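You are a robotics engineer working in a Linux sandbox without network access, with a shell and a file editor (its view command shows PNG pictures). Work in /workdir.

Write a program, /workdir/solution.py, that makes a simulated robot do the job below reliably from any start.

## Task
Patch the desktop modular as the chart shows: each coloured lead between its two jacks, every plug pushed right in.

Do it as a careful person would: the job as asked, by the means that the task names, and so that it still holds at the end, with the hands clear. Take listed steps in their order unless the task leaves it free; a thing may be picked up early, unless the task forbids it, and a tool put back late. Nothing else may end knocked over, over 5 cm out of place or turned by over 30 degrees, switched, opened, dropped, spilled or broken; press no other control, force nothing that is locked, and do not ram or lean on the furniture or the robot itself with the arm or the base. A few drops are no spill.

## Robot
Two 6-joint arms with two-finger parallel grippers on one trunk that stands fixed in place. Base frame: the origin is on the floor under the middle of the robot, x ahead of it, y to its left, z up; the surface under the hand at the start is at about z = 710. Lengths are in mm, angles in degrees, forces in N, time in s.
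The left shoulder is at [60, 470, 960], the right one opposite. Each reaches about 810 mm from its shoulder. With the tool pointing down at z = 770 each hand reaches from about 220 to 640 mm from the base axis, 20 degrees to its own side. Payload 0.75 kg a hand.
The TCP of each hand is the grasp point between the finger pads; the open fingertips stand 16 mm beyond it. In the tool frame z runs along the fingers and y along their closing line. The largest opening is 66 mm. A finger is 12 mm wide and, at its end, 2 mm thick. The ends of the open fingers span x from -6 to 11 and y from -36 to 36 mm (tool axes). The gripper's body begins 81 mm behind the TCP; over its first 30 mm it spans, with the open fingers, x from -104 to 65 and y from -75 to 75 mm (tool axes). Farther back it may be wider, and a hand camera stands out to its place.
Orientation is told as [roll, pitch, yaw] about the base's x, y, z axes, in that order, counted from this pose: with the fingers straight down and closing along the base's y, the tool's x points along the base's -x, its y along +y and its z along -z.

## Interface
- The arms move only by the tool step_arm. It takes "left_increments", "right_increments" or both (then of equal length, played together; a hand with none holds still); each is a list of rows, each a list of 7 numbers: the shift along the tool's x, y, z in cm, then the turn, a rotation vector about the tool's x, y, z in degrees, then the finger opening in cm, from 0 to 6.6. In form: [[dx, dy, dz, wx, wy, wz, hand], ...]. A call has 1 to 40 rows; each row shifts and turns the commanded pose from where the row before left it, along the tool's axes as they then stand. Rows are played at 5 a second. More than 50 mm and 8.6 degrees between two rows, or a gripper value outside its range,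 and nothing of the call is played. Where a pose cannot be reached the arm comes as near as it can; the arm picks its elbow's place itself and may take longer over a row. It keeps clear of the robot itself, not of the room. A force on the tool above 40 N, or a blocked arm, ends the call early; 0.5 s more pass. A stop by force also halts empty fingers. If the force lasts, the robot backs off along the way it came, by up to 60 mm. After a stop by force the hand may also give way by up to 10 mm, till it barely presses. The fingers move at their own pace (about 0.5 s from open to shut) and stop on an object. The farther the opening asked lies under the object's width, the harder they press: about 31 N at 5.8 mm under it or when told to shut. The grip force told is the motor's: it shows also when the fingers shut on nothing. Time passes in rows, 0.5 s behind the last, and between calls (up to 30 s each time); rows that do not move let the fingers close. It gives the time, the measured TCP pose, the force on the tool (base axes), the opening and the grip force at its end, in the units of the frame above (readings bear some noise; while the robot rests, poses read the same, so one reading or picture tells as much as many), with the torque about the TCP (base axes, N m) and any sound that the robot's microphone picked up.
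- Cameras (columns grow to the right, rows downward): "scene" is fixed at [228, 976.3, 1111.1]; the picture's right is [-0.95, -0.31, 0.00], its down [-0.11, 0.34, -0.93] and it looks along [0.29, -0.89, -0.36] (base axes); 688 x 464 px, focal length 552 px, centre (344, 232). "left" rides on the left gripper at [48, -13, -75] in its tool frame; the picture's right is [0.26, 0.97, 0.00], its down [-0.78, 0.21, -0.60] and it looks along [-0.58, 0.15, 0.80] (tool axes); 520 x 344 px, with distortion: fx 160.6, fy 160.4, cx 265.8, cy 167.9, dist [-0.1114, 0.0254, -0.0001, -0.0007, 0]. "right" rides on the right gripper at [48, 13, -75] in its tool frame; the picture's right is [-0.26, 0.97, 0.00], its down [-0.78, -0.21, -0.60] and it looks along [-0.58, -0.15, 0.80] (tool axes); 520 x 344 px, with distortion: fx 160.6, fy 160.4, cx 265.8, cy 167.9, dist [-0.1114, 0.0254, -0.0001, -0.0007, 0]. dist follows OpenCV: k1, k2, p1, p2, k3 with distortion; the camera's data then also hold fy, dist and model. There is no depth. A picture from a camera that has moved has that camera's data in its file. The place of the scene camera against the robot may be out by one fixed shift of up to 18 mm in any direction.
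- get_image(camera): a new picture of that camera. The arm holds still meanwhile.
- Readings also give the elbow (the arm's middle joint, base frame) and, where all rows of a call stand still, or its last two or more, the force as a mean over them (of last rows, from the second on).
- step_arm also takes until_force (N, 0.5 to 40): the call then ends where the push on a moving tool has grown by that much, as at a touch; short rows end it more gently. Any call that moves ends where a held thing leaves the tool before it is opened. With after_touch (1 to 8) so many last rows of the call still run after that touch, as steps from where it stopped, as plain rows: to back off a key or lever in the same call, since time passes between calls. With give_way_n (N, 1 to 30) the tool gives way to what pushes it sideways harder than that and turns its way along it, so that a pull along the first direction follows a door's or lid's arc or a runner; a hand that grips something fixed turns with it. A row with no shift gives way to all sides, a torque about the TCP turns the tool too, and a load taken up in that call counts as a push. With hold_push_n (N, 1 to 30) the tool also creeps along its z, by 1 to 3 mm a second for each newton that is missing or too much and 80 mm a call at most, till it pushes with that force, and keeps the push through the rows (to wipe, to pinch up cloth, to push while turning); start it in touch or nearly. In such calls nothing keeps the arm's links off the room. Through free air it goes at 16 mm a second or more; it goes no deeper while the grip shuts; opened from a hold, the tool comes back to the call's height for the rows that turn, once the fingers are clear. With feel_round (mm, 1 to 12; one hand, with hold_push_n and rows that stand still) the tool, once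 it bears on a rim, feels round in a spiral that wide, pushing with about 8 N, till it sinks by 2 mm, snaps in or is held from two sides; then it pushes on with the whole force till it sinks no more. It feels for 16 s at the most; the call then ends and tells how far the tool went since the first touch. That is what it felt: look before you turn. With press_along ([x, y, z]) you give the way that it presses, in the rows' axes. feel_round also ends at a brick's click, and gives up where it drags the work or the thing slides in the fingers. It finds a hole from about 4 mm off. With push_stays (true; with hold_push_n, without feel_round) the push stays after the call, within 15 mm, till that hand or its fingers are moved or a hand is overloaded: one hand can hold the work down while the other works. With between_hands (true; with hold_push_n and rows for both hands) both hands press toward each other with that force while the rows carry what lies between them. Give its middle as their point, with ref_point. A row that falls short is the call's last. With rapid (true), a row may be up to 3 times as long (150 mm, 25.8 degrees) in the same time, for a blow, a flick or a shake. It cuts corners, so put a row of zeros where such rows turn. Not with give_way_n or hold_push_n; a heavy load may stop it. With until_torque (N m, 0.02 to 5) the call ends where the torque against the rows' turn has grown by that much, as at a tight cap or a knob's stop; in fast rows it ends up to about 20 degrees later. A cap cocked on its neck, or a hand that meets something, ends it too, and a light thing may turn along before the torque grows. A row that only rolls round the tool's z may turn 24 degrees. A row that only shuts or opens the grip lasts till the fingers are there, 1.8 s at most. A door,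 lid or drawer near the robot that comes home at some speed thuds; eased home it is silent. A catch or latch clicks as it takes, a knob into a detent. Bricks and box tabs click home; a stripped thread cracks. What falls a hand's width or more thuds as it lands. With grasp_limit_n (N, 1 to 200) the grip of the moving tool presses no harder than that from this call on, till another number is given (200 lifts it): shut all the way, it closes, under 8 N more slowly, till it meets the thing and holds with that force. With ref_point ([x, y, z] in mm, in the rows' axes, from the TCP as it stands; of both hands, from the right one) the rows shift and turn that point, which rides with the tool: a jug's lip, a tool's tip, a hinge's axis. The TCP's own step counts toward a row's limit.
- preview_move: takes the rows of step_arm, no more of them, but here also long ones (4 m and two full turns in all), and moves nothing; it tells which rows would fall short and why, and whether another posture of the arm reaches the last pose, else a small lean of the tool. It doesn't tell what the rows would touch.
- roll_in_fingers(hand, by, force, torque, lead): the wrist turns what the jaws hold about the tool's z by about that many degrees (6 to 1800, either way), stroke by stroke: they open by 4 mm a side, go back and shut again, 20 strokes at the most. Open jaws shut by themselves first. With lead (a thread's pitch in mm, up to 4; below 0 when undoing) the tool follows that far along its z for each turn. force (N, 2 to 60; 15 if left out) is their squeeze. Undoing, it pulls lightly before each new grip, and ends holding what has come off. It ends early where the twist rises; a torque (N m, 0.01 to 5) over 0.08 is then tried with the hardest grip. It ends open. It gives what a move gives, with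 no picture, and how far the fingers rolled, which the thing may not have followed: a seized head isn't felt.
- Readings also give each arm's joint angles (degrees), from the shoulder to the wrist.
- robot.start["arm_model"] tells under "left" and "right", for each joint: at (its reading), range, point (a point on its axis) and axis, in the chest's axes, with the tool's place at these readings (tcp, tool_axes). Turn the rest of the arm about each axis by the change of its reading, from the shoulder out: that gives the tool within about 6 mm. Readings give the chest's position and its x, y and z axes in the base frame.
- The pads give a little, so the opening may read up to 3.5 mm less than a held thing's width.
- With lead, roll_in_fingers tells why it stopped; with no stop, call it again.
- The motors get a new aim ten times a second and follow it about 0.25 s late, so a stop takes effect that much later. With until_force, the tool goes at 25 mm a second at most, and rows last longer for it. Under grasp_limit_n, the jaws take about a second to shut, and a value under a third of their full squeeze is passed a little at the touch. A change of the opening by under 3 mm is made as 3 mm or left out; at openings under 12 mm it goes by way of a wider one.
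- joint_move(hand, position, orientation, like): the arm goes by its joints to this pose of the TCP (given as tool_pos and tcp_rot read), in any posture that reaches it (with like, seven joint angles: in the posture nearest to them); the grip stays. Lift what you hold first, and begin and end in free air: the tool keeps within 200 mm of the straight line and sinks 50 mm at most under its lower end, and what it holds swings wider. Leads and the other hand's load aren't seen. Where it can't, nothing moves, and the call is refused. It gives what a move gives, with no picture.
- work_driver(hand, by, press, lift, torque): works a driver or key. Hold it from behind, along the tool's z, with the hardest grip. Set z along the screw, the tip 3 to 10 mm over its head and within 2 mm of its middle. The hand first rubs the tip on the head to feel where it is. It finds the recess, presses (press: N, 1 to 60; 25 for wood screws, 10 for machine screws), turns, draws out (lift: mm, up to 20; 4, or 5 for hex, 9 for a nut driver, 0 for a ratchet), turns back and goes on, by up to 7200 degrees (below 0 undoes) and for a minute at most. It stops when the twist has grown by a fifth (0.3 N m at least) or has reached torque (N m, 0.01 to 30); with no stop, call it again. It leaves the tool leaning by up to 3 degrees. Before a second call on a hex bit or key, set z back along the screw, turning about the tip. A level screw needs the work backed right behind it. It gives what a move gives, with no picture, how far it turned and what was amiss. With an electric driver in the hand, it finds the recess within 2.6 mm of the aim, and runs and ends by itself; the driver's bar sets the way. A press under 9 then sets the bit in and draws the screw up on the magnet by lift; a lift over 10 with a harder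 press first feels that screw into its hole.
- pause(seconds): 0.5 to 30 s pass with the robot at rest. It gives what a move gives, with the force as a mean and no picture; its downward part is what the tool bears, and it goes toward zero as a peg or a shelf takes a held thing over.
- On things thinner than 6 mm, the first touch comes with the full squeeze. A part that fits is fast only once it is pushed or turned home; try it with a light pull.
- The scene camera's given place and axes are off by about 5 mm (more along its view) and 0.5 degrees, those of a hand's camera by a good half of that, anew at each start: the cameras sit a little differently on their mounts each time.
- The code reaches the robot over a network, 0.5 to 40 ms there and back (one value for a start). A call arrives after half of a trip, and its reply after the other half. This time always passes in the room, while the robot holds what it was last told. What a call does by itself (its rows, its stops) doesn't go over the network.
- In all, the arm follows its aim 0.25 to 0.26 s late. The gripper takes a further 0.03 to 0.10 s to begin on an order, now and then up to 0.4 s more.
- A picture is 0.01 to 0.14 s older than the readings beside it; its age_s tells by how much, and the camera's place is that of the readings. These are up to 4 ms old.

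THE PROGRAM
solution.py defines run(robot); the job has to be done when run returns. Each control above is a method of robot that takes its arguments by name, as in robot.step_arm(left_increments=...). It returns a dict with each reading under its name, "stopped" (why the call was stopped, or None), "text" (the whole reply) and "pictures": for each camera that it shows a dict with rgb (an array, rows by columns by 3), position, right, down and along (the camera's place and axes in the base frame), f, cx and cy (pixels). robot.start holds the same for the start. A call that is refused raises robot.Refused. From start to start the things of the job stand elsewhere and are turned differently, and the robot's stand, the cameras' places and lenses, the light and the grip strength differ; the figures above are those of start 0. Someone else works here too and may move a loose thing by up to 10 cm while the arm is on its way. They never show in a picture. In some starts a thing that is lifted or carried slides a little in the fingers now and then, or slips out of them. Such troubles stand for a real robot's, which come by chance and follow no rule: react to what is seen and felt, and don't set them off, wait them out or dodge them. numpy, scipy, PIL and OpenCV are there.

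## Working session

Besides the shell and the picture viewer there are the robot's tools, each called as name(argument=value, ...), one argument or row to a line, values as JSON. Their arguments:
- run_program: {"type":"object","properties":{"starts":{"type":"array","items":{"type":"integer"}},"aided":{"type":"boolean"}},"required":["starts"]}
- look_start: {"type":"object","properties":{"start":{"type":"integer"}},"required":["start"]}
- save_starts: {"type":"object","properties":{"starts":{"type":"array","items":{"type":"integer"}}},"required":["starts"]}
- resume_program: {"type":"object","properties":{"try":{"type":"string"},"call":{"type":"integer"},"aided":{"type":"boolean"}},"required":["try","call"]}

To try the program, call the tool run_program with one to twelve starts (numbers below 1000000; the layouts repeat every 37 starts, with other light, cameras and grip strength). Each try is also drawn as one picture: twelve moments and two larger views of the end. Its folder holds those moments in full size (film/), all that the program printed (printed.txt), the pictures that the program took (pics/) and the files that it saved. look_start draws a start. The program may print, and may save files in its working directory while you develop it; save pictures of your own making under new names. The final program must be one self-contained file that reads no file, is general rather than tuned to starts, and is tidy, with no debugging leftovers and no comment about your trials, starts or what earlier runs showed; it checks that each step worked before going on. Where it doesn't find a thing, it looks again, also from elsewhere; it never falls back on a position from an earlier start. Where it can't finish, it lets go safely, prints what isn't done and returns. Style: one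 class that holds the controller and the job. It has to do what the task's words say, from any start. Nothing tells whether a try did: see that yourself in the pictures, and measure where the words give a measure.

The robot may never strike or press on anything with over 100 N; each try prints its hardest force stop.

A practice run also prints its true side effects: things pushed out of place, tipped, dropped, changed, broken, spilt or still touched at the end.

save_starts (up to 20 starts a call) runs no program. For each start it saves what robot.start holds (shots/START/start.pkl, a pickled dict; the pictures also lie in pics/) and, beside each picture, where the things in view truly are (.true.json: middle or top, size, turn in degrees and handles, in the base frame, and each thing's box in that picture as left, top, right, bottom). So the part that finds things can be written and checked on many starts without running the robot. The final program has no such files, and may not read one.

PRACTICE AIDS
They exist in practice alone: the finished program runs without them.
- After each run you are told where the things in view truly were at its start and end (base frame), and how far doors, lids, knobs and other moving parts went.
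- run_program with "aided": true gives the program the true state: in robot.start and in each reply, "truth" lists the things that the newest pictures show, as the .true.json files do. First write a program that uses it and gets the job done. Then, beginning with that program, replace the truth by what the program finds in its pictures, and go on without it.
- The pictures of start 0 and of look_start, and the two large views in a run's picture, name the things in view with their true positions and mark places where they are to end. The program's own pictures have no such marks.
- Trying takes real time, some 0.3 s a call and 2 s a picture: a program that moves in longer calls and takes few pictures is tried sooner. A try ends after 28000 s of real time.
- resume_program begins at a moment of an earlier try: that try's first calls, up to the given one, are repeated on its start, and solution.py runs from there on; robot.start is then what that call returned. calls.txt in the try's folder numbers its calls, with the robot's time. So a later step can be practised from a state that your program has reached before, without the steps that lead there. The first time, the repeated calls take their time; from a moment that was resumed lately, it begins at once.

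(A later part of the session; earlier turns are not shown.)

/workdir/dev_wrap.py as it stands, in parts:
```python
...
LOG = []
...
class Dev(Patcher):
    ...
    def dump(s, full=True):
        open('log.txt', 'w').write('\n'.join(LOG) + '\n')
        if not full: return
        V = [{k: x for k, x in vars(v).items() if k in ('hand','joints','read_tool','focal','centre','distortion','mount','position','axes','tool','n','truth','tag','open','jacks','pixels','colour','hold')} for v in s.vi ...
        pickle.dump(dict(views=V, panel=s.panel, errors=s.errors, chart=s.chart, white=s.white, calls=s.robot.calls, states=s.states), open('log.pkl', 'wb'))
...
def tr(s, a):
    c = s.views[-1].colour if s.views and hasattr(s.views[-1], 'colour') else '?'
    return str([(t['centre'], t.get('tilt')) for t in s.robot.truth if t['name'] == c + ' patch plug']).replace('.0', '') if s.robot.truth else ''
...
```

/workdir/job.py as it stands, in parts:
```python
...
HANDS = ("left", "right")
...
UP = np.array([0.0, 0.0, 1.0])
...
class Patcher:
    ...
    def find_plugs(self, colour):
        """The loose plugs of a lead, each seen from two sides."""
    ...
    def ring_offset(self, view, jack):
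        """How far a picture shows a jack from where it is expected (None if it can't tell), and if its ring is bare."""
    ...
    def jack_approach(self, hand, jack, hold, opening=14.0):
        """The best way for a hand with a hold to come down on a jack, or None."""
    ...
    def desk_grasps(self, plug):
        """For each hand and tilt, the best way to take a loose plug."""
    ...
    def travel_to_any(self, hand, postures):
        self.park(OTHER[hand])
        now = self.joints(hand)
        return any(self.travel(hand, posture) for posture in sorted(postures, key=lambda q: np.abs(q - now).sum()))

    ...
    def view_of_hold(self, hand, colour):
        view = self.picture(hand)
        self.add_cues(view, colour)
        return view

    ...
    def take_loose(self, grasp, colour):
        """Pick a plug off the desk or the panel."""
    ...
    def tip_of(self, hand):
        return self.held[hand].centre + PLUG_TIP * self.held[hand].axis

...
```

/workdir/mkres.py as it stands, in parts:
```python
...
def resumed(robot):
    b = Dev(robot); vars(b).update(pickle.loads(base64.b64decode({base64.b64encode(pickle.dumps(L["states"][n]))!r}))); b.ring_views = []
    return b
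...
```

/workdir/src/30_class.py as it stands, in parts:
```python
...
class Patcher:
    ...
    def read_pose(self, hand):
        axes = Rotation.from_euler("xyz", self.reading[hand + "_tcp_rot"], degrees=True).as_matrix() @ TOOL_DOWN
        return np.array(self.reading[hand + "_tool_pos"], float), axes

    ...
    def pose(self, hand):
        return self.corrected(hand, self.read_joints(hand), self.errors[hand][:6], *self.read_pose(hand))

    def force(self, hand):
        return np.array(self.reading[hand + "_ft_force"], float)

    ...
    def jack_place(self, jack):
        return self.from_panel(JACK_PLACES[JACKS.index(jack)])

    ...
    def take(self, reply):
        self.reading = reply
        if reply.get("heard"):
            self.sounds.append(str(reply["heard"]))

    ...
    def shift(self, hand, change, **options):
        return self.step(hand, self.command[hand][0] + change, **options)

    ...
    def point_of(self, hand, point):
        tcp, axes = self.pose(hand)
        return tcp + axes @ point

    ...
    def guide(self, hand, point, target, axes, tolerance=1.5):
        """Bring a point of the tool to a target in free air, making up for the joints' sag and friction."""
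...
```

```bash
cd /workdir && cat src/60_job.py dev_wrap.py dev_x.py dev_state.py mkres.py mk.sh; sed -n 205,220p runs/016_start0/calls.txt | cut -c1-200
```

```text
    # ---- Handling plugs

    def travel_to_any(self, hand, postures):
        self.park(OTHER[hand])
        now = self.joints(hand)
        return any(self.travel(hand, posture) for posture in sorted(postures, key=lambda q: np.abs(q - now).sum()))

    def close_on_barrel(self, hand):
        """Shut the fingers; if it isn't a barrel that they hold, open them again."""
        self.step(hand, grip=0.0, rest=4)
        if 10.5 < self.opening(hand) < 15:
            return True
        self.step(hand, grip=26.0, rest=3)
        return False

    def view_of_hold(self, hand, colour):
        view = self.picture(hand)
        self.add_cues(view, colour)
        return view

    def check_hold(self, hand, views):
        """Measure the hold anew, and tell whether the plug is still in the fingers."""
        self.held[hand] = self.fit_hold(views, self.held[hand])
        return 10 < self.opening(hand) < 16 and self.held[hand].paint > 0.15

    def take_loose(self, grasp, colour):
        """Pick a plug off the desk or the panel."""
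        hand, plug, tilt = grasp.hand, grasp.plug, grasp.hold.values[0]
        self.step(hand, grip=26.0)
        hold, axes, positions = self.desk_way(plug, tilt, grasp.roll)
        if not (self.travel_to_any(hand, grasp.postures) and self.guide(hand, np.zeros(3), positions[0], axes, 4)):
            return False
        plug = self.fit_lying([self.view_of_hold(hand, colour)], plug.values, (5, 5, 0, 4, 0))
        if plug.score < 0.8 or length(plug.centre - grasp.plug.centre) > 14:
            return False
        hold, axes, positions = self.desk_way(plug, tilt, grasp.roll)
        aim = positions[-1] + axes @ hold.pad
        if self.guide(hand, hold.pad, aim + 22 * UP, axes, 2.5):
            if self.sink(hand, hold.pad, aim, axes, 7, 4.5)[0] > -7 and self.close_on_barrel(hand):
                self.held[hand] = hold
        self.relax(hand)
        self.shift(hand, 70 * UP, stride=15)
        return bool(self.held[hand]) and self.check_hold(hand, [self.view_of_hold(hand, colour)])

    def grip_standing(self, grasp, colour):
        """Close the fingers on a plug that stands in a jack."""
        hand, jack, hold, axes = grasp.hand, grasp.jack, grasp.hold, grasp.axes
        outward = unit(-axes[:, 2] * [1, 1, 0])
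        aim = self.standing_centre(jack) - GRIP_AT * UP
        self.step(hand, grip=26.0)
        if not (self.travel_to_any(hand, grasp.postures) and self.guide(hand, hold.pad, aim + 22 * UP + 22 * outward, axes, 3)):
            return False
        view = self.picture(hand)
        rise, paint = self.measure_standing([view], jack, colour)
        if paint < 0.2:
            del self.standing[jack]
            self.shift(hand, 50 * UP)
            return False
        offset = self.ring_offset(view, jack)[0]
        aim = self.jack_place(jack) + (PLUG_TIP - HOME + rise - GRIP_AT) * UP + (0 if offset is None else offset)
        if (self.guide(hand, hold.pad, aim + 3 * UP + 18 * outward, axes, 2.5) and self.guide(hand, hold.pad, aim, axes)
                and self.close_on_barrel(hand)):
            self.held[hand] = hold
            return True
        self.withdraw(hand)
        return False

    def withdraw(self, hand):
        """Let go of a plug in a jack and back away from it."""
        self.relax(hand)
        self.step(hand, grip=26.0, rest=2)
        self.held[hand] = None
        self.shift(hand, -35 * self.pose(hand)[1][:, 2] + 5 * UP, stride=12)
        self.shift(hand, 45 * UP, stride=15)

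    def take_standing(self, grasp, colour):
        """Draw a plug out of the jack in which it rests."""
        if not self.grip_standing(grasp, colour):
            return False
        del self.standing[grasp.jack]
        self.shift(grasp.hand, 30 * UP, stride=6)
        self.shift(grasp.hand, 45 * UP, stride=15)
        return self.check_hold(grasp.hand, [self.view_of_hold(grasp.hand, colour)])

    def tip_of(self, hand):
        return self.held[hand].centre + PLUG_TIP * self.held[hand].axis

    def upright(self, hand, axes):
        return swing(axes @ self.held[hand].axis, -UP) @ axes

    def enter_jack(self, hand, jack, colour):
        """Bring the held plug's tip into a jack. Gives the tool axes and the free force reading, or None."""
        approach = self.jack_approach(hand, jack, self.held[hand])
        if not approach or not self.travel_to_any(hand, approach.postures):
            return None
        axes, place = approach.axes, self.jack_place(jack)
        probes = [(0, 0)] + [radius * direction(angle, 0.0)[:2] for radius, step in ((3, 60), (5.5, 45)) for angle in range(0, 360, step)]
        for number, probe in enumerate(probes):
            if number in (0, 1, 4, 7, 11):
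                views = []
                for height in (45, 24):
                    if not self.guide(hand, self.tip_of(hand), place + height * UP, axes, 3):
                        return None
                    views.append(self.view_of_hold(hand, colour))
                if not self.check_hold(hand, views) or (axes @ self.held[hand].axis) @ -UP < np.cos(np.radians(12)):
                    return None
                axes = self.upright(hand, axes)
                offset, bare = self.ring_offset(views[-1], jack)
                aim = place + (0 if offset is None else offset)
            tip, spot = self.tip_of(hand), aim + [*probe, 0]
            if not self.guide(hand, tip, spot + 16 * UP, axes):
                break
            depth, free = self.sink(hand, tip, spot, axes, 9, 7)
            if depth > 5:
                return axes, free
            self.relax(hand)
            self.shift(hand, 15 * UP)
        self.setbacks[approach.mark] += 1
        return None

    def push_in(self, hand, jack, axes, free, home):
        """Push the held plug down its jack, yielding sideways: to the contact spring, or until it snaps home."""
        self.sounds = []
        for _ in range(45):
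            load = self.force(hand) - free
            depth = self.jack_place(jack)[2] - self.point_of(hand, self.tip_of(hand))[2]
            if not home and (depth > RESTING or (depth > RESTING - 5 and load[2] > 6)):
                return True
            if load[2] > 32 or depth > HOME + 9 or not self.nudge(hand, self.tip_of(hand), [*(0.15 * load[:2]), -2], axes, 0.3):
                break
            if any("snap" in sound for sound in self.sounds):
                self.shift(hand, -3 * UP, rest=1)
                break
        return any("snap" in sound for sound in self.sounds)

    def put_down(self, hand):
        """Lay whatever a hand holds on the desk or the panel below it."""
        if self.held[hand] and self.opening(hand) > 3:
            tcp, axes = self.pose(hand)
            room = self.clearance(hand, self.joints(hand))
            self.shift(hand, -max(room - 8, 0) * UP, stride=15)
        self.step(hand, grip=40.0, rest=3)
        self.held[hand] = None
        self.shift(hand, 70 * UP, stride=15)

    def move_plug(self, grasp, jack, colour):
        """Take a plug to a jack: home if it belongs there, else only so far that it stands."""
        hand, home = grasp.hand, jack in self.wiring[colour]
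        if grasp.jack == jack:
            entered = self.grip_standing(grasp, colour) and (grasp.axes, self.force(hand))
        elif (self.take_standing if grasp.jack else self.take_loose)(grasp, colour):
            entered = self.enter_jack(hand, jack, colour) or (self.opening(hand) > 10 and self.enter_jack(hand, jack, colour))
            self.setbacks[jack] += not entered
        else:
            entered = None
        if not entered:
            self.setbacks[grasp.mark] += 1
            if self.held[hand]:
                self.put_down(hand)
            return
        self.standing[jack] = colour
        if self.push_in(hand, jack, *entered, home) and home:
            self.seated.add(jack)
        self.withdraw(hand)

    # ---- The job

    def patch_lead(self, colour):
        for _ in range(12):
            if self.seated.issuperset(self.wiring[colour]):
                return
            move = self.plan_move(colour)
            if move is None:
                break
            self.move_plug(*move[:2], colour)
        raise GiveUp(f"the {colour} lead could not be plugged in")

    def patch(self):
        for hand in HANDS:
            self.calibrate(hand)
        self.wiring = self.read_chart()
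        for colour in ("yellow", "purple", "green", "orange", "red", "blue"):
            self.patch_lead(colour)
        for hand in HANDS:
            self.park(hand)


def run(robot):
    Patcher(robot).patch()


# ---------------- dev wrapper
import pickle, time, traceback, copy
np.set_printoptions(suppress=True, linewidth=250, precision=1)
LOG = []
class Spy:
    def __init__(s, robot): s.r = robot; s.n = 0; s.start = robot.start; s.Refused = robot.Refused; s.truth = None; s.calls = []
    def __getattr__(s, name):
        def f(**kw):
            try: out = getattr(s.r, name)(**kw)
            except s.Refused as e: LOG.append(f'{s.n}    REFUSED {name} {np.array(kw.get("position", 0))} {np.array(kw.get("like", 0))} {str(e)[:60]}'); raise
            s.n += 1
            if name == 'get_image': s.truth = out.get('truth')
            else:
                s.calls.append((s.n, name, {k: v for k, v in out.items() if k not in ('pictures', 'truth', 'text')}))
                if out['stopped'] or 'out of reach' in out['text']: LOG.append(f'{s.n}    STOP {name} {str(out["stopped"] or "out of reach")[:90]}')
                if out.get('heard'): LOG.append(f'{s.n}    heard {out["heard"]}')
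            return out
        return f
def brief(x):
    if isinstance(x, (float, np.floating)): return f'{x:.2f}'
    if isinstance(x, np.ndarray): return str(x) if x.ndim < 2 else 'R'
    if isinstance(x, SimpleNamespace):
        if hasattr(x, 'rgb'): return f'view{x.n}'
        if hasattr(x, 'hold'): return f'grasp({x.hand} tilt {x.hold.values[0]:.0f} {x.jack or (x.roll, brief(x.plug))} m {x.merit:.1f})'
        if hasattr(x, 'edges'): return f'hold({x.values} paint {x.paint:.2f} edges {x.edges:.2f})'
        if hasattr(x, 'parts'): return f'plug({x.centre.round()} yaw {x.values[3]:.0f} pitch {x.values[4]:.0f} s {x.score:.2f})'
        return 'ns'
    if isinstance(x, (list, tuple)) and not all(isinstance(y, int) for y in x): return '(' + ', '.join(map(brief, x)) + ')'
    return str(x)
class Dev(Patcher):
    def __init__(s, robot):
        s.views = []; s.tag = ''; s.states = {}
        super().__init__(Spy(robot))
    def picture(s, hand):
        v = super().picture(hand); v.n = s.robot.n; v.truth = s.robot.truth; v.tag = s.tag; v.open = s.opening(hand); v.hold = s.held[hand]; s.views.append(v); return v
    def plan_move(s, colour):
        s.states[s.robot.n] = copy.deepcopy({k: v for k, v in vars(s).items() if k not in ('robot', 'views', 'states', 'ring_views', 'reading')})
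        LOG.append(f'{s.robot.n} ==== {colour}'); s.dump(False)
        return super().plan_move(colour)
    def dump(s, full=True):
        open('log.txt', 'w').write('\n'.join(LOG) + '\n')
        if not full: return
        V = [{k: x for k, x in vars(v).items() if k in ('hand','joints','read_tool','focal','centre','distortion','mount','position','axes','tool','n','truth','tag','open','jacks','pixels','colour','hold')} for v in s.views]
        pickle.dump(dict(views=V, panel=s.panel, errors=s.errors, chart=s.chart, white=s.white, calls=s.robot.calls, states=s.states), open('log.pkl', 'wb'))
def trace(name, only_false=False, show=lambda s, a: ''):
    inner = getattr(Dev, name, None)
    if inner is None: return
    def f(s, *a, **k):
        old = s.tag
        if not only_false: s.tag = name
        r = inner(s, *a, **k); s.tag = old
        if not (only_false and r): LOG.append(f'{s.robot.n}  {name} {show(s, a)} -> {brief(r)}')
        return r
    setattr(Dev, name, f)
def tr(s, a):
    c = s.views[-1].colour if s.views and hasattr(s.views[-1], 'colour') else '?'
    return str([(t['centre'], t.get('tilt')) for t in s.robot.truth if t['name'] == c + ' patch plug']).replace('.0', '') if s.robot.truth else ''
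for n in ('take_loose', 'take_standing', 'grip_standing', 'put_down', 'read_chart', 'survey_jacks', 'sweep', 'relocate'): trace(n)
for n in ('find_plugs', 'measure_standing'): trace(n, show=tr)
trace('plan_move'); trace('enter_jack', show=lambda s, a: f'{a[1]} q {s.joints(a[0]).round()}')
trace('calibrate', show=lambda s, a: f'{s.panel} {s.errors[a[0]]} {len(s.ring_views)}')
trace('check_hold', show=lambda s, a: f'{brief(s.held[a[0]])} open {s.opening(a[0])} {tr(s, a)}')
trace('sink', show=lambda s, a: f'miss {a[2] - s.point_of(a[0], a[1])} F {s.force(a[0])}')
trace('ring_offset', show=lambda s, a: f'{len(a[0].jacks)}')
trace('push_in', show=lambda s, a: f'tip {s.point_of(a[0], s.tip_of(a[0])) - s.jack_place(a[1])} load {s.force(a[0]) - a[3]}')
trace('close_on_barrel', True, lambda s, a: s.opening(a[0]))
trace('travel', True, lambda s, a: f'{a[0]} {s.joints(a[0]).round()} to {a[1].round()}')
trace('guide', True, lambda s, a: f'miss {a[2] - s.point_of(a[0], a[1])} F {s.force(a[0])} q {s.joints(a[0]).round()}')
def finale(b):
    if b.robot.truth is None: return
    T = {}
    try:
        for h in HANDS:
            b.tag = 'end'; v = b.look(h, b.from_panel(np.array([-120, 90*SIDE[h], 280])), b.from_panel(np.array([0, 40*SIDE[h], 0])))
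            for t in (v.truth if v else []):
                if t['name'].endswith('plug'): T[t['name'], round(t['centre'][0]/15), round(t['centre'][1]/15)] = t
            b.park(h)
        ok = set()
        for t in T.values():
            j = min(JACKS, key=lambda j: length(b.jack_place(j) - t['centre'])); c = t['name'].split()[0]
            if j in b.wiring.get(c, []) and t['centre'][2] <= 755 and t['tilt'] < 6: ok.add(j)
            else: LOG.append(f'BAD {c} {j} {t["centre"]} {t["tilt"]}')
        print('TRUE OK', len(ok), 'of 12')
    except Exception: LOG.append(traceback.format_exc())
def run(robot):
    b = resumed(robot); h = 'left'; b.grip[h] = 0.; b.parked = {'right'}; b.command[h] = b.read_pose(h)
    try:
        b.held[h] = make_hold(33, False); b.check_hold(h, [b.view_of_hold(h, 'yellow')])
        for jack, off in (((1, 0), (0, 0)), ((1, 0), (3, 0)), ((1, 0), (-3, 0)), ((1, 0), (0, 4)), ((1, 0), (0, -4)), ((0, 1), (0, 0)), ((0, 1), (4, 3)), ((0, 1), (-4, -3)), ((0, 1), (7, 0))):
            if off == (0, 0):
                ap = b.jack_approach(h, jack, b.held[h]); b.travel_to_any(h, ap.postures); axes = ap.axes; tip = b.tip_of(h)
                b.guide(h, tip, b.jack_place(jack) + 24*UP, axes, 3); v = b.view_of_hold(h, 'yellow'); o = b.ring_offset(v, jack)[0]; LOG.append(tr(b, 0))
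                aim = b.jack_place(jack) + (0 if o is None else o)
            n0 = b.robot.n; b.guide(h, tip, aim + [*off, 9], axes); m0 = b.point_of(h, tip) - aim
            b.shift(h, -5*UP, stride=2.5); m1 = b.point_of(h, tip) - aim; t0 = b.reading['time_s']
            b.take(b.robot.step_arm(left_increments=[[0]*7]*3, hold_push_n=8, feel_round=7, press_along=(-UP @ b.pose(h)[1]).tolist()))
            LOG.append(f'{jack} {off} calls {b.robot.n-n0} {m0} {m1} end {b.point_of(h, tip) - aim} F {b.force(h)} t {b.reading["time_s"]-t0:.1f} | ' + ' / '.join(l for l in b.reading['text'].split('\n') if not l.startswith(('left_', 'right_', 'chest', 'time', 'stops')))[:330])
            v = b.view_of_hold(h, 'yellow'); LOG.append(tr(b, 0))
            b.command[h] = b.read_pose(h); b.shift(h, (aim[2] + 16 - b.point_of(h, tip)[2])*UP, stride=8)
    except Exception: LOG.append(traceback.format_exc()); print(traceback.format_exc()[-300:])
    b.dump()
import base64
def resumed(robot):
    b = Dev(robot); vars(b).update(pickle.loads(base64.b64decode(b'gASVGwYAAAAAAAB9lCiMA3RhZ5SMCXBsYW5fbW92ZZSMB2NvbW1hbmSUfZQojARsZWZ0lIwWbnVtcHkuX2NvcmUubXVsdGlhcnJheZSMDF9yZWNvbnN0cnVjdJSTlIwFbnVtcHmUjAduZGFycmF5lJOUSwCFlEMBYpSHlFKUKEsBSwOFlGgJjAVkdHlwZZSTlIwCZjiUiYiHlFKUKEsDjAE8lE5OTkr/////Sv////9LAHSUYolDGDDes+J8WYBAyOGo3BvgcEBSdYiXwvqKQJR0lGJoCGgLSwCFlGgNh5RSlChLAUsDSwOGlGgViUNI9iLSUtK44z+M0u1lNXXhP/tHdsRbLOI/GeGbK25Z5j813JDra8fmvzwwyZQi+bK/bwERPApJ1z8r2uV/8k7cP5luWkVXO+q/lHSUYoaUjAVyaWdodJRoCGgLSwCFlGgNh5RSlChLAUsDhZRoFYlDGJxokYcGq3RAvU/0pL6EesCM5CsEQfmOQJR0lGJoCGgLSwCFlGgNh5RSlChLAUsDSwOGlGgViUNIsWhDUfv+77+9M6KgF02NP1GHXHMnI3s/OSlUmPEFjj9JkYeU9/HvP2XBQnL+/6w/JVuAboXFd79/oKIzzQutP42pkjOr8u+/lHSUYoaUdYwEZ3JpcJR9lChoBUdARAAAAAAAAGghR0BQgAAAAAAAdYwGZXJyb3JzlH2UKGgFaAhoC0sAhZRoDYeUUpQoSwFLDIWUaBWJQ2AXUVVa2HrxP9mQ4Uc5PbQ/oCPcb+z9fL+xjqNzEl78v5kmhYfovOK/tq1BnlTB/z9kbzJPLT7qv1jt7EEpB7Q/0uLD55cS+T+a2FcrnArKv1GF2+oUDbS/31XVRg/Nsb+UdJRiaCFoCGgLSwCFlGgNh5RSlChLAUsMhZRoFYlDYGs2R8gAavI/vKsAWi2i0z9LSaX9n5y/v9hhBmscTQrA594tz6uc4j/Q/YZLhJLyP5cA5WCYUxFAv3ZIX/At/D/4CZor9t4RwOy6rtT8uNS/u8di6BMMsD8Jfj9GhDSsP5R0lGJ1jAVwYW5lbJRoCGgLSwCFlGgNh5RSlChLAUsEhZRoFYlDIMM1JfLPhXhAmCoMAuKdTEAy0EMkNkSHQHP5ykBY2AbAlHSUYowFY2hhcnSUaAaMBnNjYWxhcpSTlGgSjAJmOJSJiIeUUpQoSwNoFk5OTkr/////Sv////9LAHSUYkMIzvW7TyRDhECUhpRSlGhIaEtDCA81FvZiaUtAlIaUUpRoSGhLQwjENH4bT7nrv5SGlFKUh5SMBXdoaXRllH2UKGgFaAhoC0sAhZRoDYeUUpQoSwFLAoWU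aBKMAmY0lImIh5RSlChLA2gWTk5OSv////9K/////0sAdJRiiUMIgJm9PCD6172UdJRiaCFoCGgLSwCFlGgNh5RSlChLAUsChZRoX4lDCACQlDzgy5W9lHSUYnWMBGhlbGSUfZQoaAVOaCFOdYwGcGFya2VklI+UKGghkIwGd2lyaW5nlH2UKIwGeWVsbG93lF2UKEsASwGGlEsBSwCGlGWMBWdyZWVulF2UKEsASwKGlEsESwCGlGWMA3JlZJRdlChLAUsChpRLA0sAhpRljARibHVllF2UKEsCSwKGlEsDSwGGlGWMBm9yYW5nZZRdlChLA0sChpRLBUsAhpRljAZwdXJwbGWUXZQoSwRLAoaUSwVLAYaUZXWMCHN0YW5kaW5nlH2UjAZzZWF0ZWSUj5SMCWxhc3Rfc2VlbpR9lChof12UaAhoC0sAhZRoDYeUUpQoSwFLA4WUaBWJQxhClLtyyAaFQLZlh8ofonZAMtBDJDZshkCUdJRiYWhvXZQoaAhoC0sAhZRoDYeUUpQoSwFLA4WUaBWJQxh0y/4mHp6CQFrSYzWI2nBAMdBDJDZshkCUdJRiaAhoC0sAhZRoDYeUUpQoSwFLA4WUaBWJQxh9lLdnDBuCQIHK93DDC3NANNBDJDZshkCUdJRiZXWMCHNldGJhY2tzlIwLY29sbGVjdGlvbnOUjAdDb3VudGVylJOUfZQoaHFLAShoBWhvSxlLAHSUSwF1hZRSlIwGc291bmRzlF2UdS4='))); b.ring_views = []
    return b
import sys,pickle,base64,glob
from types import SimpleNamespace
L=pickle.load(open(f'runs/{sys.argv[1]}/log.pkl','rb')); n=max(k for k in L['states'] if k<=int(sys.argv[2])); print('state of call',n)
open('dev_state.py','w').write(f'''import base64
def resumed(robot):
    b = Dev(robot); vars(b).update(pickle.loads(base64.b64decode({base64.b64encode(pickle.dumps(L["states"][n]))!r}))); b.ring_views = []
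    return b
''')
#!/bin/bash
cd /workdir; cat src/*.py > job.py
if [ -n "$1" ]; then cat job.py dev_wrap.py "$@" > solution.py; else cp job.py solution.py; fi
python3 -c "import solution"
205 213.5 s step_arm
206 214.4 s step_arm
207 215.3 s step_arm
208 217.0 s step_arm
209 217.9 s step_arm
210 219.4 s step_arm
211 220.5 s pause
212 221.6 s pause
213 222.7 s pause
214 222.7 s get_image
215 223.9 s joint_move
216 225.1 s joint_move
217 226.4 s joint_move
218 227.6 s joint_move
219 228.8 s joint_move
220 229.7 s joint_move
```

```bash
cd /workdir && cut -c1-260 runs/016_start0/log.txt | head -90; ls runs/017_start0 runs/017_start0/film; sed -n 190,216p runs/016_start0/calls.txt | cut -c1-100 | tr '\n' ';'
```

```text
57  calibrate [399.9  63.6 745.1  -2. ] [ 0.  -0.   0.  -1.8 -0.6  1.7 -1.  -0.1  1.5 -0.1 -0.1 -0.1] 9 -> None
118  calibrate [392.4  57.2 744.5  -2.9] [ 1.2  0.3 -0.1 -3.3  0.6  1.2  4.3  1.8 -4.5 -0.3  0.1  0.1] 18 -> None
135  read_chart  -> {'yellow': [(0, 1), (1, 0)], 'green': [(0, 2), (4, 0)], 'red': [(1, 2), (3, 0)], 'blue': [(2, 2), (3, 1)], 'orange': [(3, 2), (5, 0)], 'purple': [(4, 2), (5, 1)]}
135 ==== yellow
146  find_plugs [([580, 308, 717], 91), ([597, 272, 717], 90)] -> (plug([596. 270. 718.] yaw 22 pitch 0 s 1.69), plug([579. 305. 718.] yaw 24 pitch 0 s 1.59))
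146  plan_move  -> (grasp(left tilt 25 (0, 'plug([596. 270. 718.] yaw 22 pitch 0 s 1.69)') m 1.1), (0, 1), plug([579. 305. 718.] yaw 24 pitch 0 s 1.59))
164  sink miss [-0.3  1.6  3. ] F [-17.1   5.5  17.9] -> (3.02, [ 1.5 -1.4  4. ])
169  check_hold hold([22.1  1.   0.9 -0.   0.9] paint 0.94 edges 0.66) open 12.4 [([580, 308, 717], 91), ([593, 277, 765], 89)] -> True
169  take_loose  -> True
171    REFUSED joint_move [484.5 251.9 864. ] [ 26.6  15.9   0.  122.7 -27.3  -3.3 -51.1] it found no way there; nothing moved
172    REFUSED joint_move [482.  252.9 899.5] [ 26.6  10.5   0.  124.3 -27.1  -3.1 -51.6] it found no way there; nothing moved
173    REFUSED joint_move [481.2 253.7 899.4] [ 26.6  10.3   0.  124.5 -27.2  -3.  -51.7] it found no way there; nothing moved
173  travel left [ 29.  20. 105. -29.  25. -86.] to [ 26.  17. 145. -29. -52.  10.] -> False
173  enter_jack (0, 1) q [ 29.  20. 105. -29.  25. -86.] -> None
173    REFUSED joint_move [479.6 254.5 877.4] [ 26.6  13.2   0.  124.1 -27.2  -3.  -51.7] it found no way there; nothing moved
174    REFUSED joint_move [479.6 254.5 899.4] [ 26.6  10.1   0.  124.8 -27.2  -3.  -51.7] it found no way there; nothing moved
175    REFUSED joint_move [477.5 255.7 899.4] [ 26.6   9.7   0.  125.3 -27.3  -3.  -51.5] it found no way there; nothing moved
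175  travel left [ 29.  19. 107. -30.  25. -85.] to [ 26.  17. 145. -29. -52.  10.] -> False
175  enter_jack (0, 1) q [ 29.  19. 107. -30.  25. -85.] -> None
178  put_down  -> None
178 ==== yellow
190  find_plugs [([576, 305, 717], 91), ([562, 289, 734], 72)] -> (plug([561. 286. 735.] yaw 56 pitch -14 s 1.45))
190  plan_move  -> (grasp(left tilt 33 (0, 'plug([561. 286. 735.] yaw 56 pitch -14 s 1.45)') m 1.4), (1, 0), plug([561. 286. 735.] yaw 56 pitch -14 s 1.45))
207  sink miss [-1.7  0.4  9.3] F [-4.6  2.5  3.7] -> (9.31, [-2.9  1.6  3.8])
214  check_hold hold([28.9 -0.6 -1.1  0.7 -2. ] paint 0.88 edges 0.73) open 11.9 [([573, 303, 717], 91), ([555, 294, 782], 74)] -> True
214  take_loose  -> True
226  check_hold hold([29.8  0.6 -0.1  2.1 -0.8] paint 0.47 edges 0.78) open 11.9 [([572, 300, 717], 90), ([434, 149, 809], 6)] -> True
226  ring_offset 1 -> ([-0.7 -0.7  0. ], False)
235  sink miss [-0.2  1.7  3. ] F [-4.7  5.8 11.4] -> (3.01, [-3.3  5.9  3.5])
245  check_hold hold([30.3  9.5 -0.1  2.3 -1.3] paint 0.53 edges 0.70) open 11.9 [([572, 299, 717], 90), ([433, 149, 810], 5)] -> True
245  ring_offset 1 -> ([-0.8 -0.6  0. ], False)
254  sink miss [ 1.5 -4.3 10.6] F [-2.5  5.5  4.9] -> (10.60, [-0.8  0.2  3.8])
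254  enter_jack (1, 0) q [ 59.  36. 113.  81. -49. -38.] -> (R, [-0.8  0.2  3.8])
289  push_in tip [ 42.9   7.7 -41.4] load [11.2  0.2 20.9] -> False
293 ==== yellow
305  find_plugs [([571, 298, 717], 90), ([467, 171, 751], 87)] -> (plug([570. 295. 718.] yaw 29 pitch 0 s 1.46))
305  plan_move  -> (grasp(left tilt 15 (0, 'plug([570. 295. 718.] yaw 29 pitch 0 s 1.46)') m 1.0), (0, 1), (1, 0))
323  sink miss [ 0.8 -0.7  2.7] F [-13.4   5.4  19.3] -> (2.66, [-3.1  1.1  3.9])
329  check_hold hold([10.1  0.4  1.   0.  -0.2] paint 0.98 edges 0.70) open 11.9 [([565, 301, 767], 89), ([468, 171, 751], 87)] -> True
329  take_loose  -> True
339  check_hold hold([ 9.3  1.1  1.   0.2 -1.1] paint 0.58 edges 0.84) open 11.9 [([400, 214, 808], 5), ([466, 172, 751], 90)] -> True
339  ring_offset 4 -> ([-0.1  2.   0. ], False)
349  sink miss [-1.4 -0.1  2.7] F [-9.   5.9 20.6] -> (2.73, [0.3 0.2 2.2])
359  check_hold hold([ 9.6  1.   0.7 -0.1 -0.8] paint 0.59 edges 0.89) open 11.9 [([402, 213, 809], 6), ([466, 172, 751], 90)] -> True
359  ring_offset 4 -> ([-0.1  1.6  0. ], False)
368  sink miss [-0.8  0.1  1.1] F [-9.3  5.2 18.9] -> (1.12, [-5.6  0.   5. ])
381  sink miss [1.4 1.9 9.6] F [-6.7  0.5 12.4] -> (9.61, [-2.5 -0.1  1.9])
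381  enter_jack (0, 1) q [   8.   48.  116.   95.   79. -165.] -> (R, [-2.5 -0.1  1.9])
395    heard snap
396  push_in tip [  0.2  -0.8 -31.9] load [-3.6 -0.1 18.4] -> True
400 ==== yellow
400  plan_move  -> (grasp(left tilt 36 (1, 0) m 1.6), (1, 0), (0, 1))
411  ring_offset 4 -> ([-0.7 -0.1  0. ], True)
411  measure_standing [([402, 214, 754], 1), ([465, 172, 751], 88)] -> (-2.00, 0.44)
411  ring_offset 4 -> ([-0.7 -0.1  0. ], True)
416  close_on_barrel 25.9 -> False
420  grip_standing  -> False
420 ==== yellow
420  plan_move  -> (grasp(left tilt 36 (1, 0) m 1.5), (1, 0), (0, 1))
427  ring_offset 4 -> ([-0.7 -0.5  0. ], True)
427  measure_standing [([402, 214, 754], 0), ([465, 172, 751], 88)] -> (-2.50, 0.27)
427  ring_offset 4 -> ([-0.7 -0.5  0. ], True)
431  close_on_barrel 25.9 -> False
435  grip_standing  -> False
435 ==== yellow
435  plan_move  -> (grasp(left tilt 36 (1, 0) m 1.5), (1, 0), (0, 1))
443  ring_offset 5 -> ([-0.5  0.2  0. ], True)
443  measure_standing [([402, 214, 754], 0), ([465, 172, 751], 89)] -> (-3.50, 0.39)
443  ring_offset 5 -> ([-0.5  0.2  0. ], True)
449  close_on_barrel 25.9 -> False
453  grip_standing  -> False
453 ==== yellow
453  plan_move  -> (grasp(left tilt 54 (1, 0) m 1.5), (1, 0), (0, 1))
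462  ring_offset 3 -> ([ 0.2 -1.   0. ], True)
462  measure_standing [([402, 214, 754], 1), ([436, 178, 751], 89)] -> (-1.50, 0.09)
463  grip_standing  -> False
463 ==== yellow
499  find_plugs [([402, 214, 754], 1), ([436, 178, 751], 89)] -> (plug([435. 176. 752.] yaw 78 pitch 0 s 1.61))
499  plan_move  -> (grasp(left tilt 33 (0, 'plug([435. 176. 752.] yaw 78 pitch 0 s 1.61)') m 0.8), (1, 0), (0, 1))
523  sink miss [ 0.  -0.5  3.6] F [-11.8  11.7  15.7] -> (3.58, [-0.9  1.4  3. ])
528  check_hold hold([31.5 -0.1 -0.2  0.1  0.4] paint 1.00 edges 0.74) open 11.9 [([402, 214, 754], 0), ([433, 182, 801], 90)] -> True
528  take_loose  -> True
538  check_hold hold([30.4  0.5  0.7  0.  -0.3] paint 0.59 edges 0.79) open 11.9 [([402, 214, 754], 0), ([441, 151, 808], 2)] -> True
538  ring_offset 8 -> ([0.7 0.4 0. ], True)
550  sink miss [ 0.4  1.1 10.5] F [-9.   4.1  7.7] -> (10.54, [-2.5  1.1  1.8])
550  enter_jack (1, 0) q [  19.   52.   80.   61.   78. -131.] -> (R, [-2.5  1.1  1.8])
568    heard snap
569  push_in tip [ -0.4  -2.8 -31.9] load [-4.7  2.5 21. ] -> True
573 ==== purple
639  find_plugs [([567, -187, 717], 90), ([575, -226, 717], 90)] -> (plug([ 572. -228.  717.] yaw 12 pitch -1 s 1.48))
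runs/017_start0:
calls.txt
film
film.png
log.pkl
log.txt
pics
printed.txt
solution.py

runs/017_start0/film:
00_0s.png
01_22s.png
02_45s.png
03_66s.png
04_88s.png
05_112s.png
06_132s.png
07_165s.png
08_207s.png
09_278s.png
10_383s.png
11_474s.png
190 199.1 s get_image;191 200.6 s step_arm;192 202.0 s joint_move;193 203.1 s joint_move;194 204.0 s step_arm;195 204.9 s step_arm;196 206.0 s pause;197 206.0 s get_image;198 207.2 s step_arm;199 208.1 s step_arm;200 209.0 s step_arm;201 209.9 s step_arm;202 210.8 s step_arm;203 211.7 s step_arm;204 212.6 s step_arm;205 213.5 s step_arm;206 214.4 s step_arm;207 215.3 s step_arm;208 217.0 s step_arm;209 217.9 s step_arm;210 219.4 s step_arm;211 220.5 s pause;212 221.6 s pause;213 222.7 s pause;214 222.7 s get_image;215 223.9 s joint_move;216 225.1 s joint_move;
```

```bash
cd /workdir && for d in runs/010* runs/011* runs/012* runs/013* runs/014* runs/015* runs/016* runs/017*; do echo $d $(stat -c '%y' $d/solution.py | cut -c12-19) $(stat -c '%y' $d/calls.txt | cut -c12-19) $(tail -1 $d/calls.txt) $(ls $d/pics | wc -l); done; cut -c1-230 runs/016_start0/log.txt | sed -n 90,200p
```

```text
runs/010_start0 12:50:49 00:00:00 97 97.7 s get_image 64
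runs/010_start10 12:50:49 00:00:00 97 98.5 s get_image 64
runs/011_start0 12:54:46 00:00:00 127 131.4 s get_image 78
runs/011_start1 12:54:11 00:00:00 134 141.1 s get_image 80
runs/011_start2 12:55:14 00:00:00 129 134.2 s get_image 78
runs/011_start23 12:54:47 00:00:00 127 131.5 s get_image 82
runs/011_start3 12:54:46 00:00:00 144 149.9 s get_image 84
runs/011_start34 12:54:46 00:00:00 136 140.4 s get_image 82
runs/011_start4 12:54:09 00:00:00 152 161.0 s get_image 86
runs/011_start5 12:54:11 00:00:00 146 147.6 s get_image 86
runs/011_start6 12:55:15 00:00:00 136 141.5 s get_image 82
runs/011_start7 12:54:11 00:00:00 149 153.4 s get_image 84
runs/011_start8 12:55:15 00:00:00 145 139.7 s get_image 86
runs/011_start9 12:55:15 00:00:00 139 145.6 s get_image 82
runs/012_start4 13:10:47 00:00:00 396 436.2 s get_image 262
runs/012_start7 13:10:47 00:00:00 411 425.8 s get_image 262
runs/013_start0 13:38:32 00:00:00 43 46.7 s get_image 24
runs/014_start0 13:41:29 00:00:00 214 203.1 s step_arm 64
runs/015_start0 13:45:33 00:00:00 195 188.2 s step_arm 64
runs/016_start0 14:03:50 00:00:00 1215 1170.4 s joint_move 210
runs/017_start0 14:56:19 00:00:00 300 473.5 s step_arm 26
639  find_plugs [([567, -187, 717], 90), ([575, -226, 717], 90)] -> (plug([ 572. -228.  717.] yaw 12 pitch -1 s 1.48))
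639  plan_move  -> (grasp(right tilt 45 (0, 'plug([ 572. -228.  717.] yaw 12 pitch -1 s 1.48)') m 1.1), (5, 1), plug([ 572. -228.  717.] yaw 12 pitch -1 s 1.48))
661  sink miss [-0.4 -0.6  5. ] F [-26.4 -11.9  26.1] -> (5.02, [ 0.1 -0.2  3.8])
662    STOP step_arm stopped in row 1 (right hand): the force on the tool passed its limit at 40 N (the reading
663  close_on_barrel 25.4 -> False
665  take_loose  -> False
665 ==== purple
678  find_plugs [([567, -187, 717], 90), ([575, -226, 717], 90)] -> (plug([ 564. -188.  718.] yaw 12 pitch 0 s 1.83), plug([ 572. -227.  718.] yaw 12 pitch 0 s 1.75))
678  plan_move  -> (grasp(right tilt 40 (0, 'plug([ 572. -227.  718.] yaw 12 pitch 0 s 1.75)') m 1.0), (5, 1), plug([ 564. -188.  718.] yaw 12 pitch 0 s 1.83))
695  sink miss [-0.7 -1.9  4.5] F [-13.5  -5.7  16.6] -> (4.48, [-6.2 -3.7  6.3])
700  check_hold hold([37.4  0.2 -0.6  0.2 -0.3] paint 0.96 edges 0.55) open 11.9 [([567, -186, 717], 90), ([570, -225, 770], 88)] -> True
700  take_loose  -> True
710  check_hold hold([34.1  0.5  0.5  0.1  0.9] paint 0.74 edges 0.77) open 11.9 [([575, -179, 717], 88), ([383, -97, 809], 5)] -> True
710  ring_offset 3 -> ([0.1 0.5 0. ], True)
723  sink miss [-4.7 -0.5 11.1] F [-3.6 -7.4 13.3] -> (11.05, [-1.1 -2.7  2.2])
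723  enter_jack (5, 1) q [ 68.  39. 107.  95. -51. -44.] -> (R, [-1.1 -2.7  2.2])
737    heard snap
738  push_in tip [  9.4   0.3 -35.8] load [ 1.  -0.8 14.1] -> True
742 ==== purple
758  find_plugs [([574, -181, 717], 90), ([387, -96, 754], 1)] -> (plug([ 571. -182.  718.] yaw 7 pitch 0 s 1.75))
758  plan_move  -> (grasp(right tilt 45 (10, 'plug([ 571. -182.  718.] yaw 7 pitch 0 s 1.75)') m 0.7), (4, 2), (5, 1))
777  sink miss [-1.   0.4  2.1] F [-14.3  -7.2  18.6] -> (2.07, [-6.8 -3.2  6.7])
782  check_hold hold([43.9 -0.4  0.4 -0.6 -0.5] paint 0.93 edges 0.55) open 11.9 [([572, -186, 767], 89), ([387, -96, 754], 1)] -> True
782  take_loose  -> True
796  check_hold hold([38.6 -0.8  0.8  0.2 -0.5] paint 0.49 edges 0.71) open 11.9 [([347, -30, 808], 2), ([387, -96, 754], 1)] -> True
796  ring_offset 9 -> ([0.3 0.2 0. ], True)
808  sink miss [-1.3 -2.1  0.5] F [ -5.7 -12.1  13.3] -> (0.46, [-2.  -6.2  2.1])
818  check_hold hold([38.8 -1.3  0.5 -0.1 -0.4] paint 0.61 edges 0.72) open 11.9 [([349, -33, 806], 7), ([387, -96, 754], 1)] -> True
818  ring_offset 11 -> ([0.1 0.3 0. ], True)
827  sink miss [-2.3 -1.8  0.3] F [ -6.7 -12.5  13.9] -> (0.28, [-2.8 -6.7  4.1])
844  sink miss [1.3 0.5 0.2] F [ -6.9 -12.4  16.6] -> (0.23, [1.  0.6 2.9])
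860  sink miss [0.8 0.7 1.1] F [ -7.5 -12.9  18. ] -> (1.08, [0.1 3.1 3. ])
870  check_hold hold([37.9 -1.7  0.2  0.2 -1. ] paint 0.57 edges 0.76) open 11.9 [([348, -31, 807], 6), ([387, -96, 754], 1)] -> True
870  ring_offset 11 -> ([0.6 0.3 0. ], True)
883  sink miss [-0.3 -1.6  0.6] F [ -8.4 -15.4  16.7] -> (0.59, [-1.6 -3.9  4. ])
899  sink miss [-0.7 -0.7  0. ] F [ -8.  -14.3  18.4] -> (0.03, [-1.3 -2.5  3.8])
915  sink miss [-1.2 -0.9 -0.2] F [ -6.4 -12.5  17.3] -> (-0.16, [0.6 2.8 3.2])
926  check_hold hold([36.2 -1.7 -0.4  0.4 -0.9] paint 0.61 edges 0.77) open 11.9 [([347, -32, 807], 6), ([387, -96, 754], 0)] -> True
926  ring_offset 10 -> ([0.3 0.3 0. ], True)
939  sink miss [-1.2 -0.5  0.1] F [ -5.5 -12.9  15. ] -> (0.08, [0.  1.  3.3])
954  sink miss [-1.5 -2.5  0.3] F [ -6.2 -12.8  16.5] -> (0.34, [1.  0.5 3.3])
968  sink miss [ 0.6 -1.7  0.3] F [ -5.3 -12.4  14.7] -> (0.31, [-0.7 -4.5  3.8])
983  sink miss [-0.   1.3  2. ] F [ -7.5 -13.3  19.9] -> (2.03, [0.9 1.6 3.6])
994  check_hold hold([38.  -1.3  0.3 -0.2  0.6] paint 0.59 edges 0.75) open 11.9 [([349, -33, 805], 7), ([387, -96, 754], 0)] -> True
994  ring_offset 10 -> ([0.2 0.3 0. ], True)
1007  sink miss [-2.1 -0.   8. ] F [-3.  -7.3 14.5] -> (7.98, [-0.5  0.9  3.2])
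1007  enter_jack (4, 2) q [ 75.  42.  94. -70.  55. 124.] -> (R, [-0.5  0.9  3.2])
1028    heard snap
1029  push_in tip [  0.8  -0.3 -31.6] load [ 1.8 -1.5 23.2] -> True
1033 ==== green
1060  find_plugs [([552, -145, 716], 90), ([517, -174, 718], 83)] -> (plug([ 549. -146.  718.] yaw 11 pitch 0 s 1.57), plug([ 514. -174.  718.] yaw 347 pitch 0 s 1.51))
1060  plan_move  -> (grasp(right tilt 3 (10, 'plug([ 549. -146.  718.] yaw 11 pitch 0 s 1.57)') m -0.2), (5, 2), plug([ 514. -174.  718.] yaw 347 pitch 0 s 1.51))
1077  sink miss [-3.5 -1.3 -4.6] F [-1.  -1.1  4.2] -> (-4.65, [-11.7  -6.5   4.2])
1084  check_hold hold([ 1.4 -2.6  2.1 -0.6  1.6] paint 0.86 edges 0.61) open 11.9 [([544, -150, 761], 89), ([512, -191, 723], 75)] -> True
1084  take_loose  -> True
1098  check_hold hold([-3.5  0.4  0.7  0.3  3.8] paint 0.71 edges 0.67) open 11.9 [([345, -89, 810], 3), ([508, -178, 722], 75)] -> True
1098  ring_offset 0 -> (None, False)
1113  sink miss [-3.2 -1.9  5.5] F [-3.4 -3.8 15. ] -> (5.49, [-3.  -1.6  7.6])
1113  enter_jack (5, 2) q [ 40.  55. 125. -30. -95.  -4.] -> (R, [-3.  -1.6  7.6])
1134    STOP step_arm stopped in row 2 (right hand): the force on the tool passed its limit at 40 N (the reading
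1134  push_in tip [  7.8  12.3 -14.6] load [ 3.2  1.8 -4.6] -> False
1138 ==== green
1155  find_plugs [([510, -180, 722], 77)] -> (plug([ 507. -181.  721.] yaw 333 pitch -16 s 1.33))
1155  plan_move  -> (grasp(right tilt 15 (20, 'plug([ 507. -181.  721.] yaw 333 pitch -16 s 1.33)') m -0.5), (5, 0), (5, 2))
1175  sink miss [ 0.6 -0.1  7. ] F [-5.6 -4.1 11.4] -> (6.97, [-8.4 -4.8  4.5])
1181  check_hold hold([-2.5  0.4 -0.4 -0.1 -1.7] paint 0.79 edges 0.54) open 11.9 [([503, -187, 771], 79)] -> True
1181  take_loose  -> True
1181  enter_jack (5, 0) q [  30.   38.   91.   17.   38. -131.] -> None
1181  enter_jack (5, 0) q [  30.   38.   91.   17.   38. -131.] -> None
1184  put_down  -> None
1184 ==== green
1193  find_plugs [([502, -175, 726], 70)] -> (plug([ 499. -175.  725.] yaw 330 pitch -24 s 1.36))
1193  plan_move  -> None
Traceback (most recent call last):
  File "solution.py", line 1452, in run
    try: b.patch()
         ~~~~~~~^^
  File "solution.py", line 1357, in patch
    self.patch_lead(colour)
    ~~~~~~~~~~~~~~~^^^^^^^^
  File "solution.py", line 1350, in patch_lead
    raise GiveUp(f"the {colour} lead could not be plugged in")
<run_path>.GiveUp: the green lead could not be plugged in

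BAD blue (0, 0) [608.0, 513.0, 717.0] 90
BAD blue (0, 0) [591.0, 476.0, 717.0] 90
BAD orange (0, 0) [674.0, 366.0, 717.0] 90
BAD orange (0, 0) [692.0, 330.0, 717.0] 90
BAD green (5, 2) [233.0, -74.0, 713.0] 91
BAD green (5, 0) [502.0, -175.0, 726.0] 70
```

```bash
cd /workdir
python3 mkres.py 016_start0 135 && cat > dev_x.py <<'E'
def run(robot):
    b = resumed(robot); h = 'left'; b.parked = set(); b.command = {k: b.read_pose(k) for k in HANDS}; b.grip = {k: 66. for k in HANDS}
    b.last_seen = {'yellow': [np.array([590, 290, 717.])]}
    try:
        plugs = b.find_plugs('yellow')
        g = max((g for p in plugs for g in b.desk_grasps(p) if g.hold.values[0] in (33, 40)), key=lambda g: g.merit)
        b.take_loose(g, 'yellow')
        for jack, off in (((1, 0), (0, 0)), ((1, 0), (3, 0)), ((1, 0), (-3, 0)), ((1, 0), (0, 4)), ((1, 0), (0, -4)), ((0, 0), (0, 0)), ((0, 0), (4, 3)), ((0, 0), (-4, -3)), ((0, 0), (7, 0))):
            if off == (0, 0):
                ap = b.jack_approach(h, jack, b.held[h]); b.travel_to_any(h, ap.postures); axes = ap.axes; tip = b.tip_of(h)
                b.guide(h, tip, b.jack_place(jack) + 24*UP, axes, 3); v = b.view_of_hold(h, 'yellow'); o = b.ring_offset(v, jack)[0]; LOG.append(tr(b, 0))
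                aim = b.jack_place(jack) + (0 if o is None else o)
            n0 = b.robot.n; b.guide(h, tip, aim + [*off, 9], axes); m0 = b.point_of(h, tip) - aim; f0 = b.force(h)
            b.shift(h, -5*UP, stride=2.5); m1 = b.point_of(h, tip) - aim; t0 = b.reading['time_s']
            b.take(b.robot.step_arm(left_increments=[[0]*7]*3, hold_push_n=8, feel_round=7, press_along=(-UP @ b.pose(h)[1]).tolist()))
            LOG.append(f'{jack} {off} calls {b.robot.n-n0} {m0} {m1} end {b.point_of(h, tip) - aim} F {f0} {b.force(h)} t {b.reading["time_s"]-t0:.1f} | ' + ' / '.join(l for l in b.reading['text'].split('\n') if not l.startswith(('left_', 'right_', 'chest', 'time', 'stops', 'left joints')))[:330])
            v = b.view_of_hold(h, 'yellow'); LOG.append(tr(b, 0))
            b.command[h] = b.read_pose(h); b.shift(h, (aim[2] + 20 - b.point_of(h, tip)[2])*UP, stride=8)
            LOG.append(f'   up {b.point_of(h, tip) - aim}')
    except Exception: LOG.append(traceback.format_exc()); print(traceback.format_exc()[-300:])
    b.dump()
E
./mk.sh dev_state.py dev_x.py
```

```text
state of call 135
```

run_program(
  starts=[0],
  aided=true,
)

```text
start 0: the program ran to its end; ended at 223 s after 124 calls; force stops 0; side effects: ms yellow lead a is still touched; picture: runs/018_start0/film.png
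truly, at the start (base frame, mm): blue patch lead middle [465.0, 554.0, 713.0]; blue patch plug middle [608.0, 513.0, 717.0], turned -114.0 degrees; blue patch plug middle [591.0, 476.0, 717.0], turned -114.0 degrees; orange patch lead middle [545.0, 336.0, 713.0]; orange patch plug middle [674.0, 366.0, 717.0], turned -63.0 degrees; orange patch plug middle [692.0, 330.0, 717.0], turned -63.0 degrees; yellow patch lead middle [448.0, 278.0, 713.0]; yellow patch plug middle [580.0, 308.0, 717.0], turned -66.0 degrees; yellow patch plug middle [597.0, 272.0, 717.0], turned -65.0 degrees; purple patch lead middle [427.0, -234.0, 713.0]; purple patch plug middle [567.0, -187.0, 717.0], turned -79.0 degrees; purple patch plug middle [575.0, -226.0, 717.0], turned -79.0 degrees; green patch lead middle [550.0, -201.0, 715.0]; green patch plug middle [690.0, -226.0, 717.0], turned -101.0 degrees; red patch lead middle [461.0, -348.0, 713.0]; red patch plug middle [604.0, -385.0, 717.0], turned -112.0 degrees
truly, at the end (base frame, mm): blue patch lead middle [465.0, 554.0, 713.0]; blue patch plug middle [608.0, 513.0, 717.0], turned -114.0 degrees; blue patch plug middle [591.0, 476.0, 717.0], turned -114.0 degrees; orange patch lead middle [545.0, 338.0, 713.0]; orange patch plug middle [674.0, 366.0, 717.0], turned -64.0 degrees; orange patch plug middle [694.0, 334.0, 717.0], turned -66.0 degrees; yellow patch lead middle [453.0, 223.0, 763.0]; yellow patch plug middle [430.0, 212.0, 800.0], turned 89.0 degrees; yellow patch plug middle [601.0, 292.0, 717.0], turned -62.0 degrees; purple patch lead middle [427.0, -234.0, 713.0]; purple patch plug middle [567.0, -187.0, 717.0], turned -79.0 degrees; purple patch plug middle [575.0, -226.0, 717.0], turned -79.0 degrees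; green patch lead middle [550.0, -201.0, 715.0]; green patch plug middle [690.0, -226.0, 717.0], turned -101.0 degrees; red patch lead middle [461.0, -348.0, 713.0]; red patch plug middle [604.0, -385.0, 717.0], turned -112.0 degrees
```

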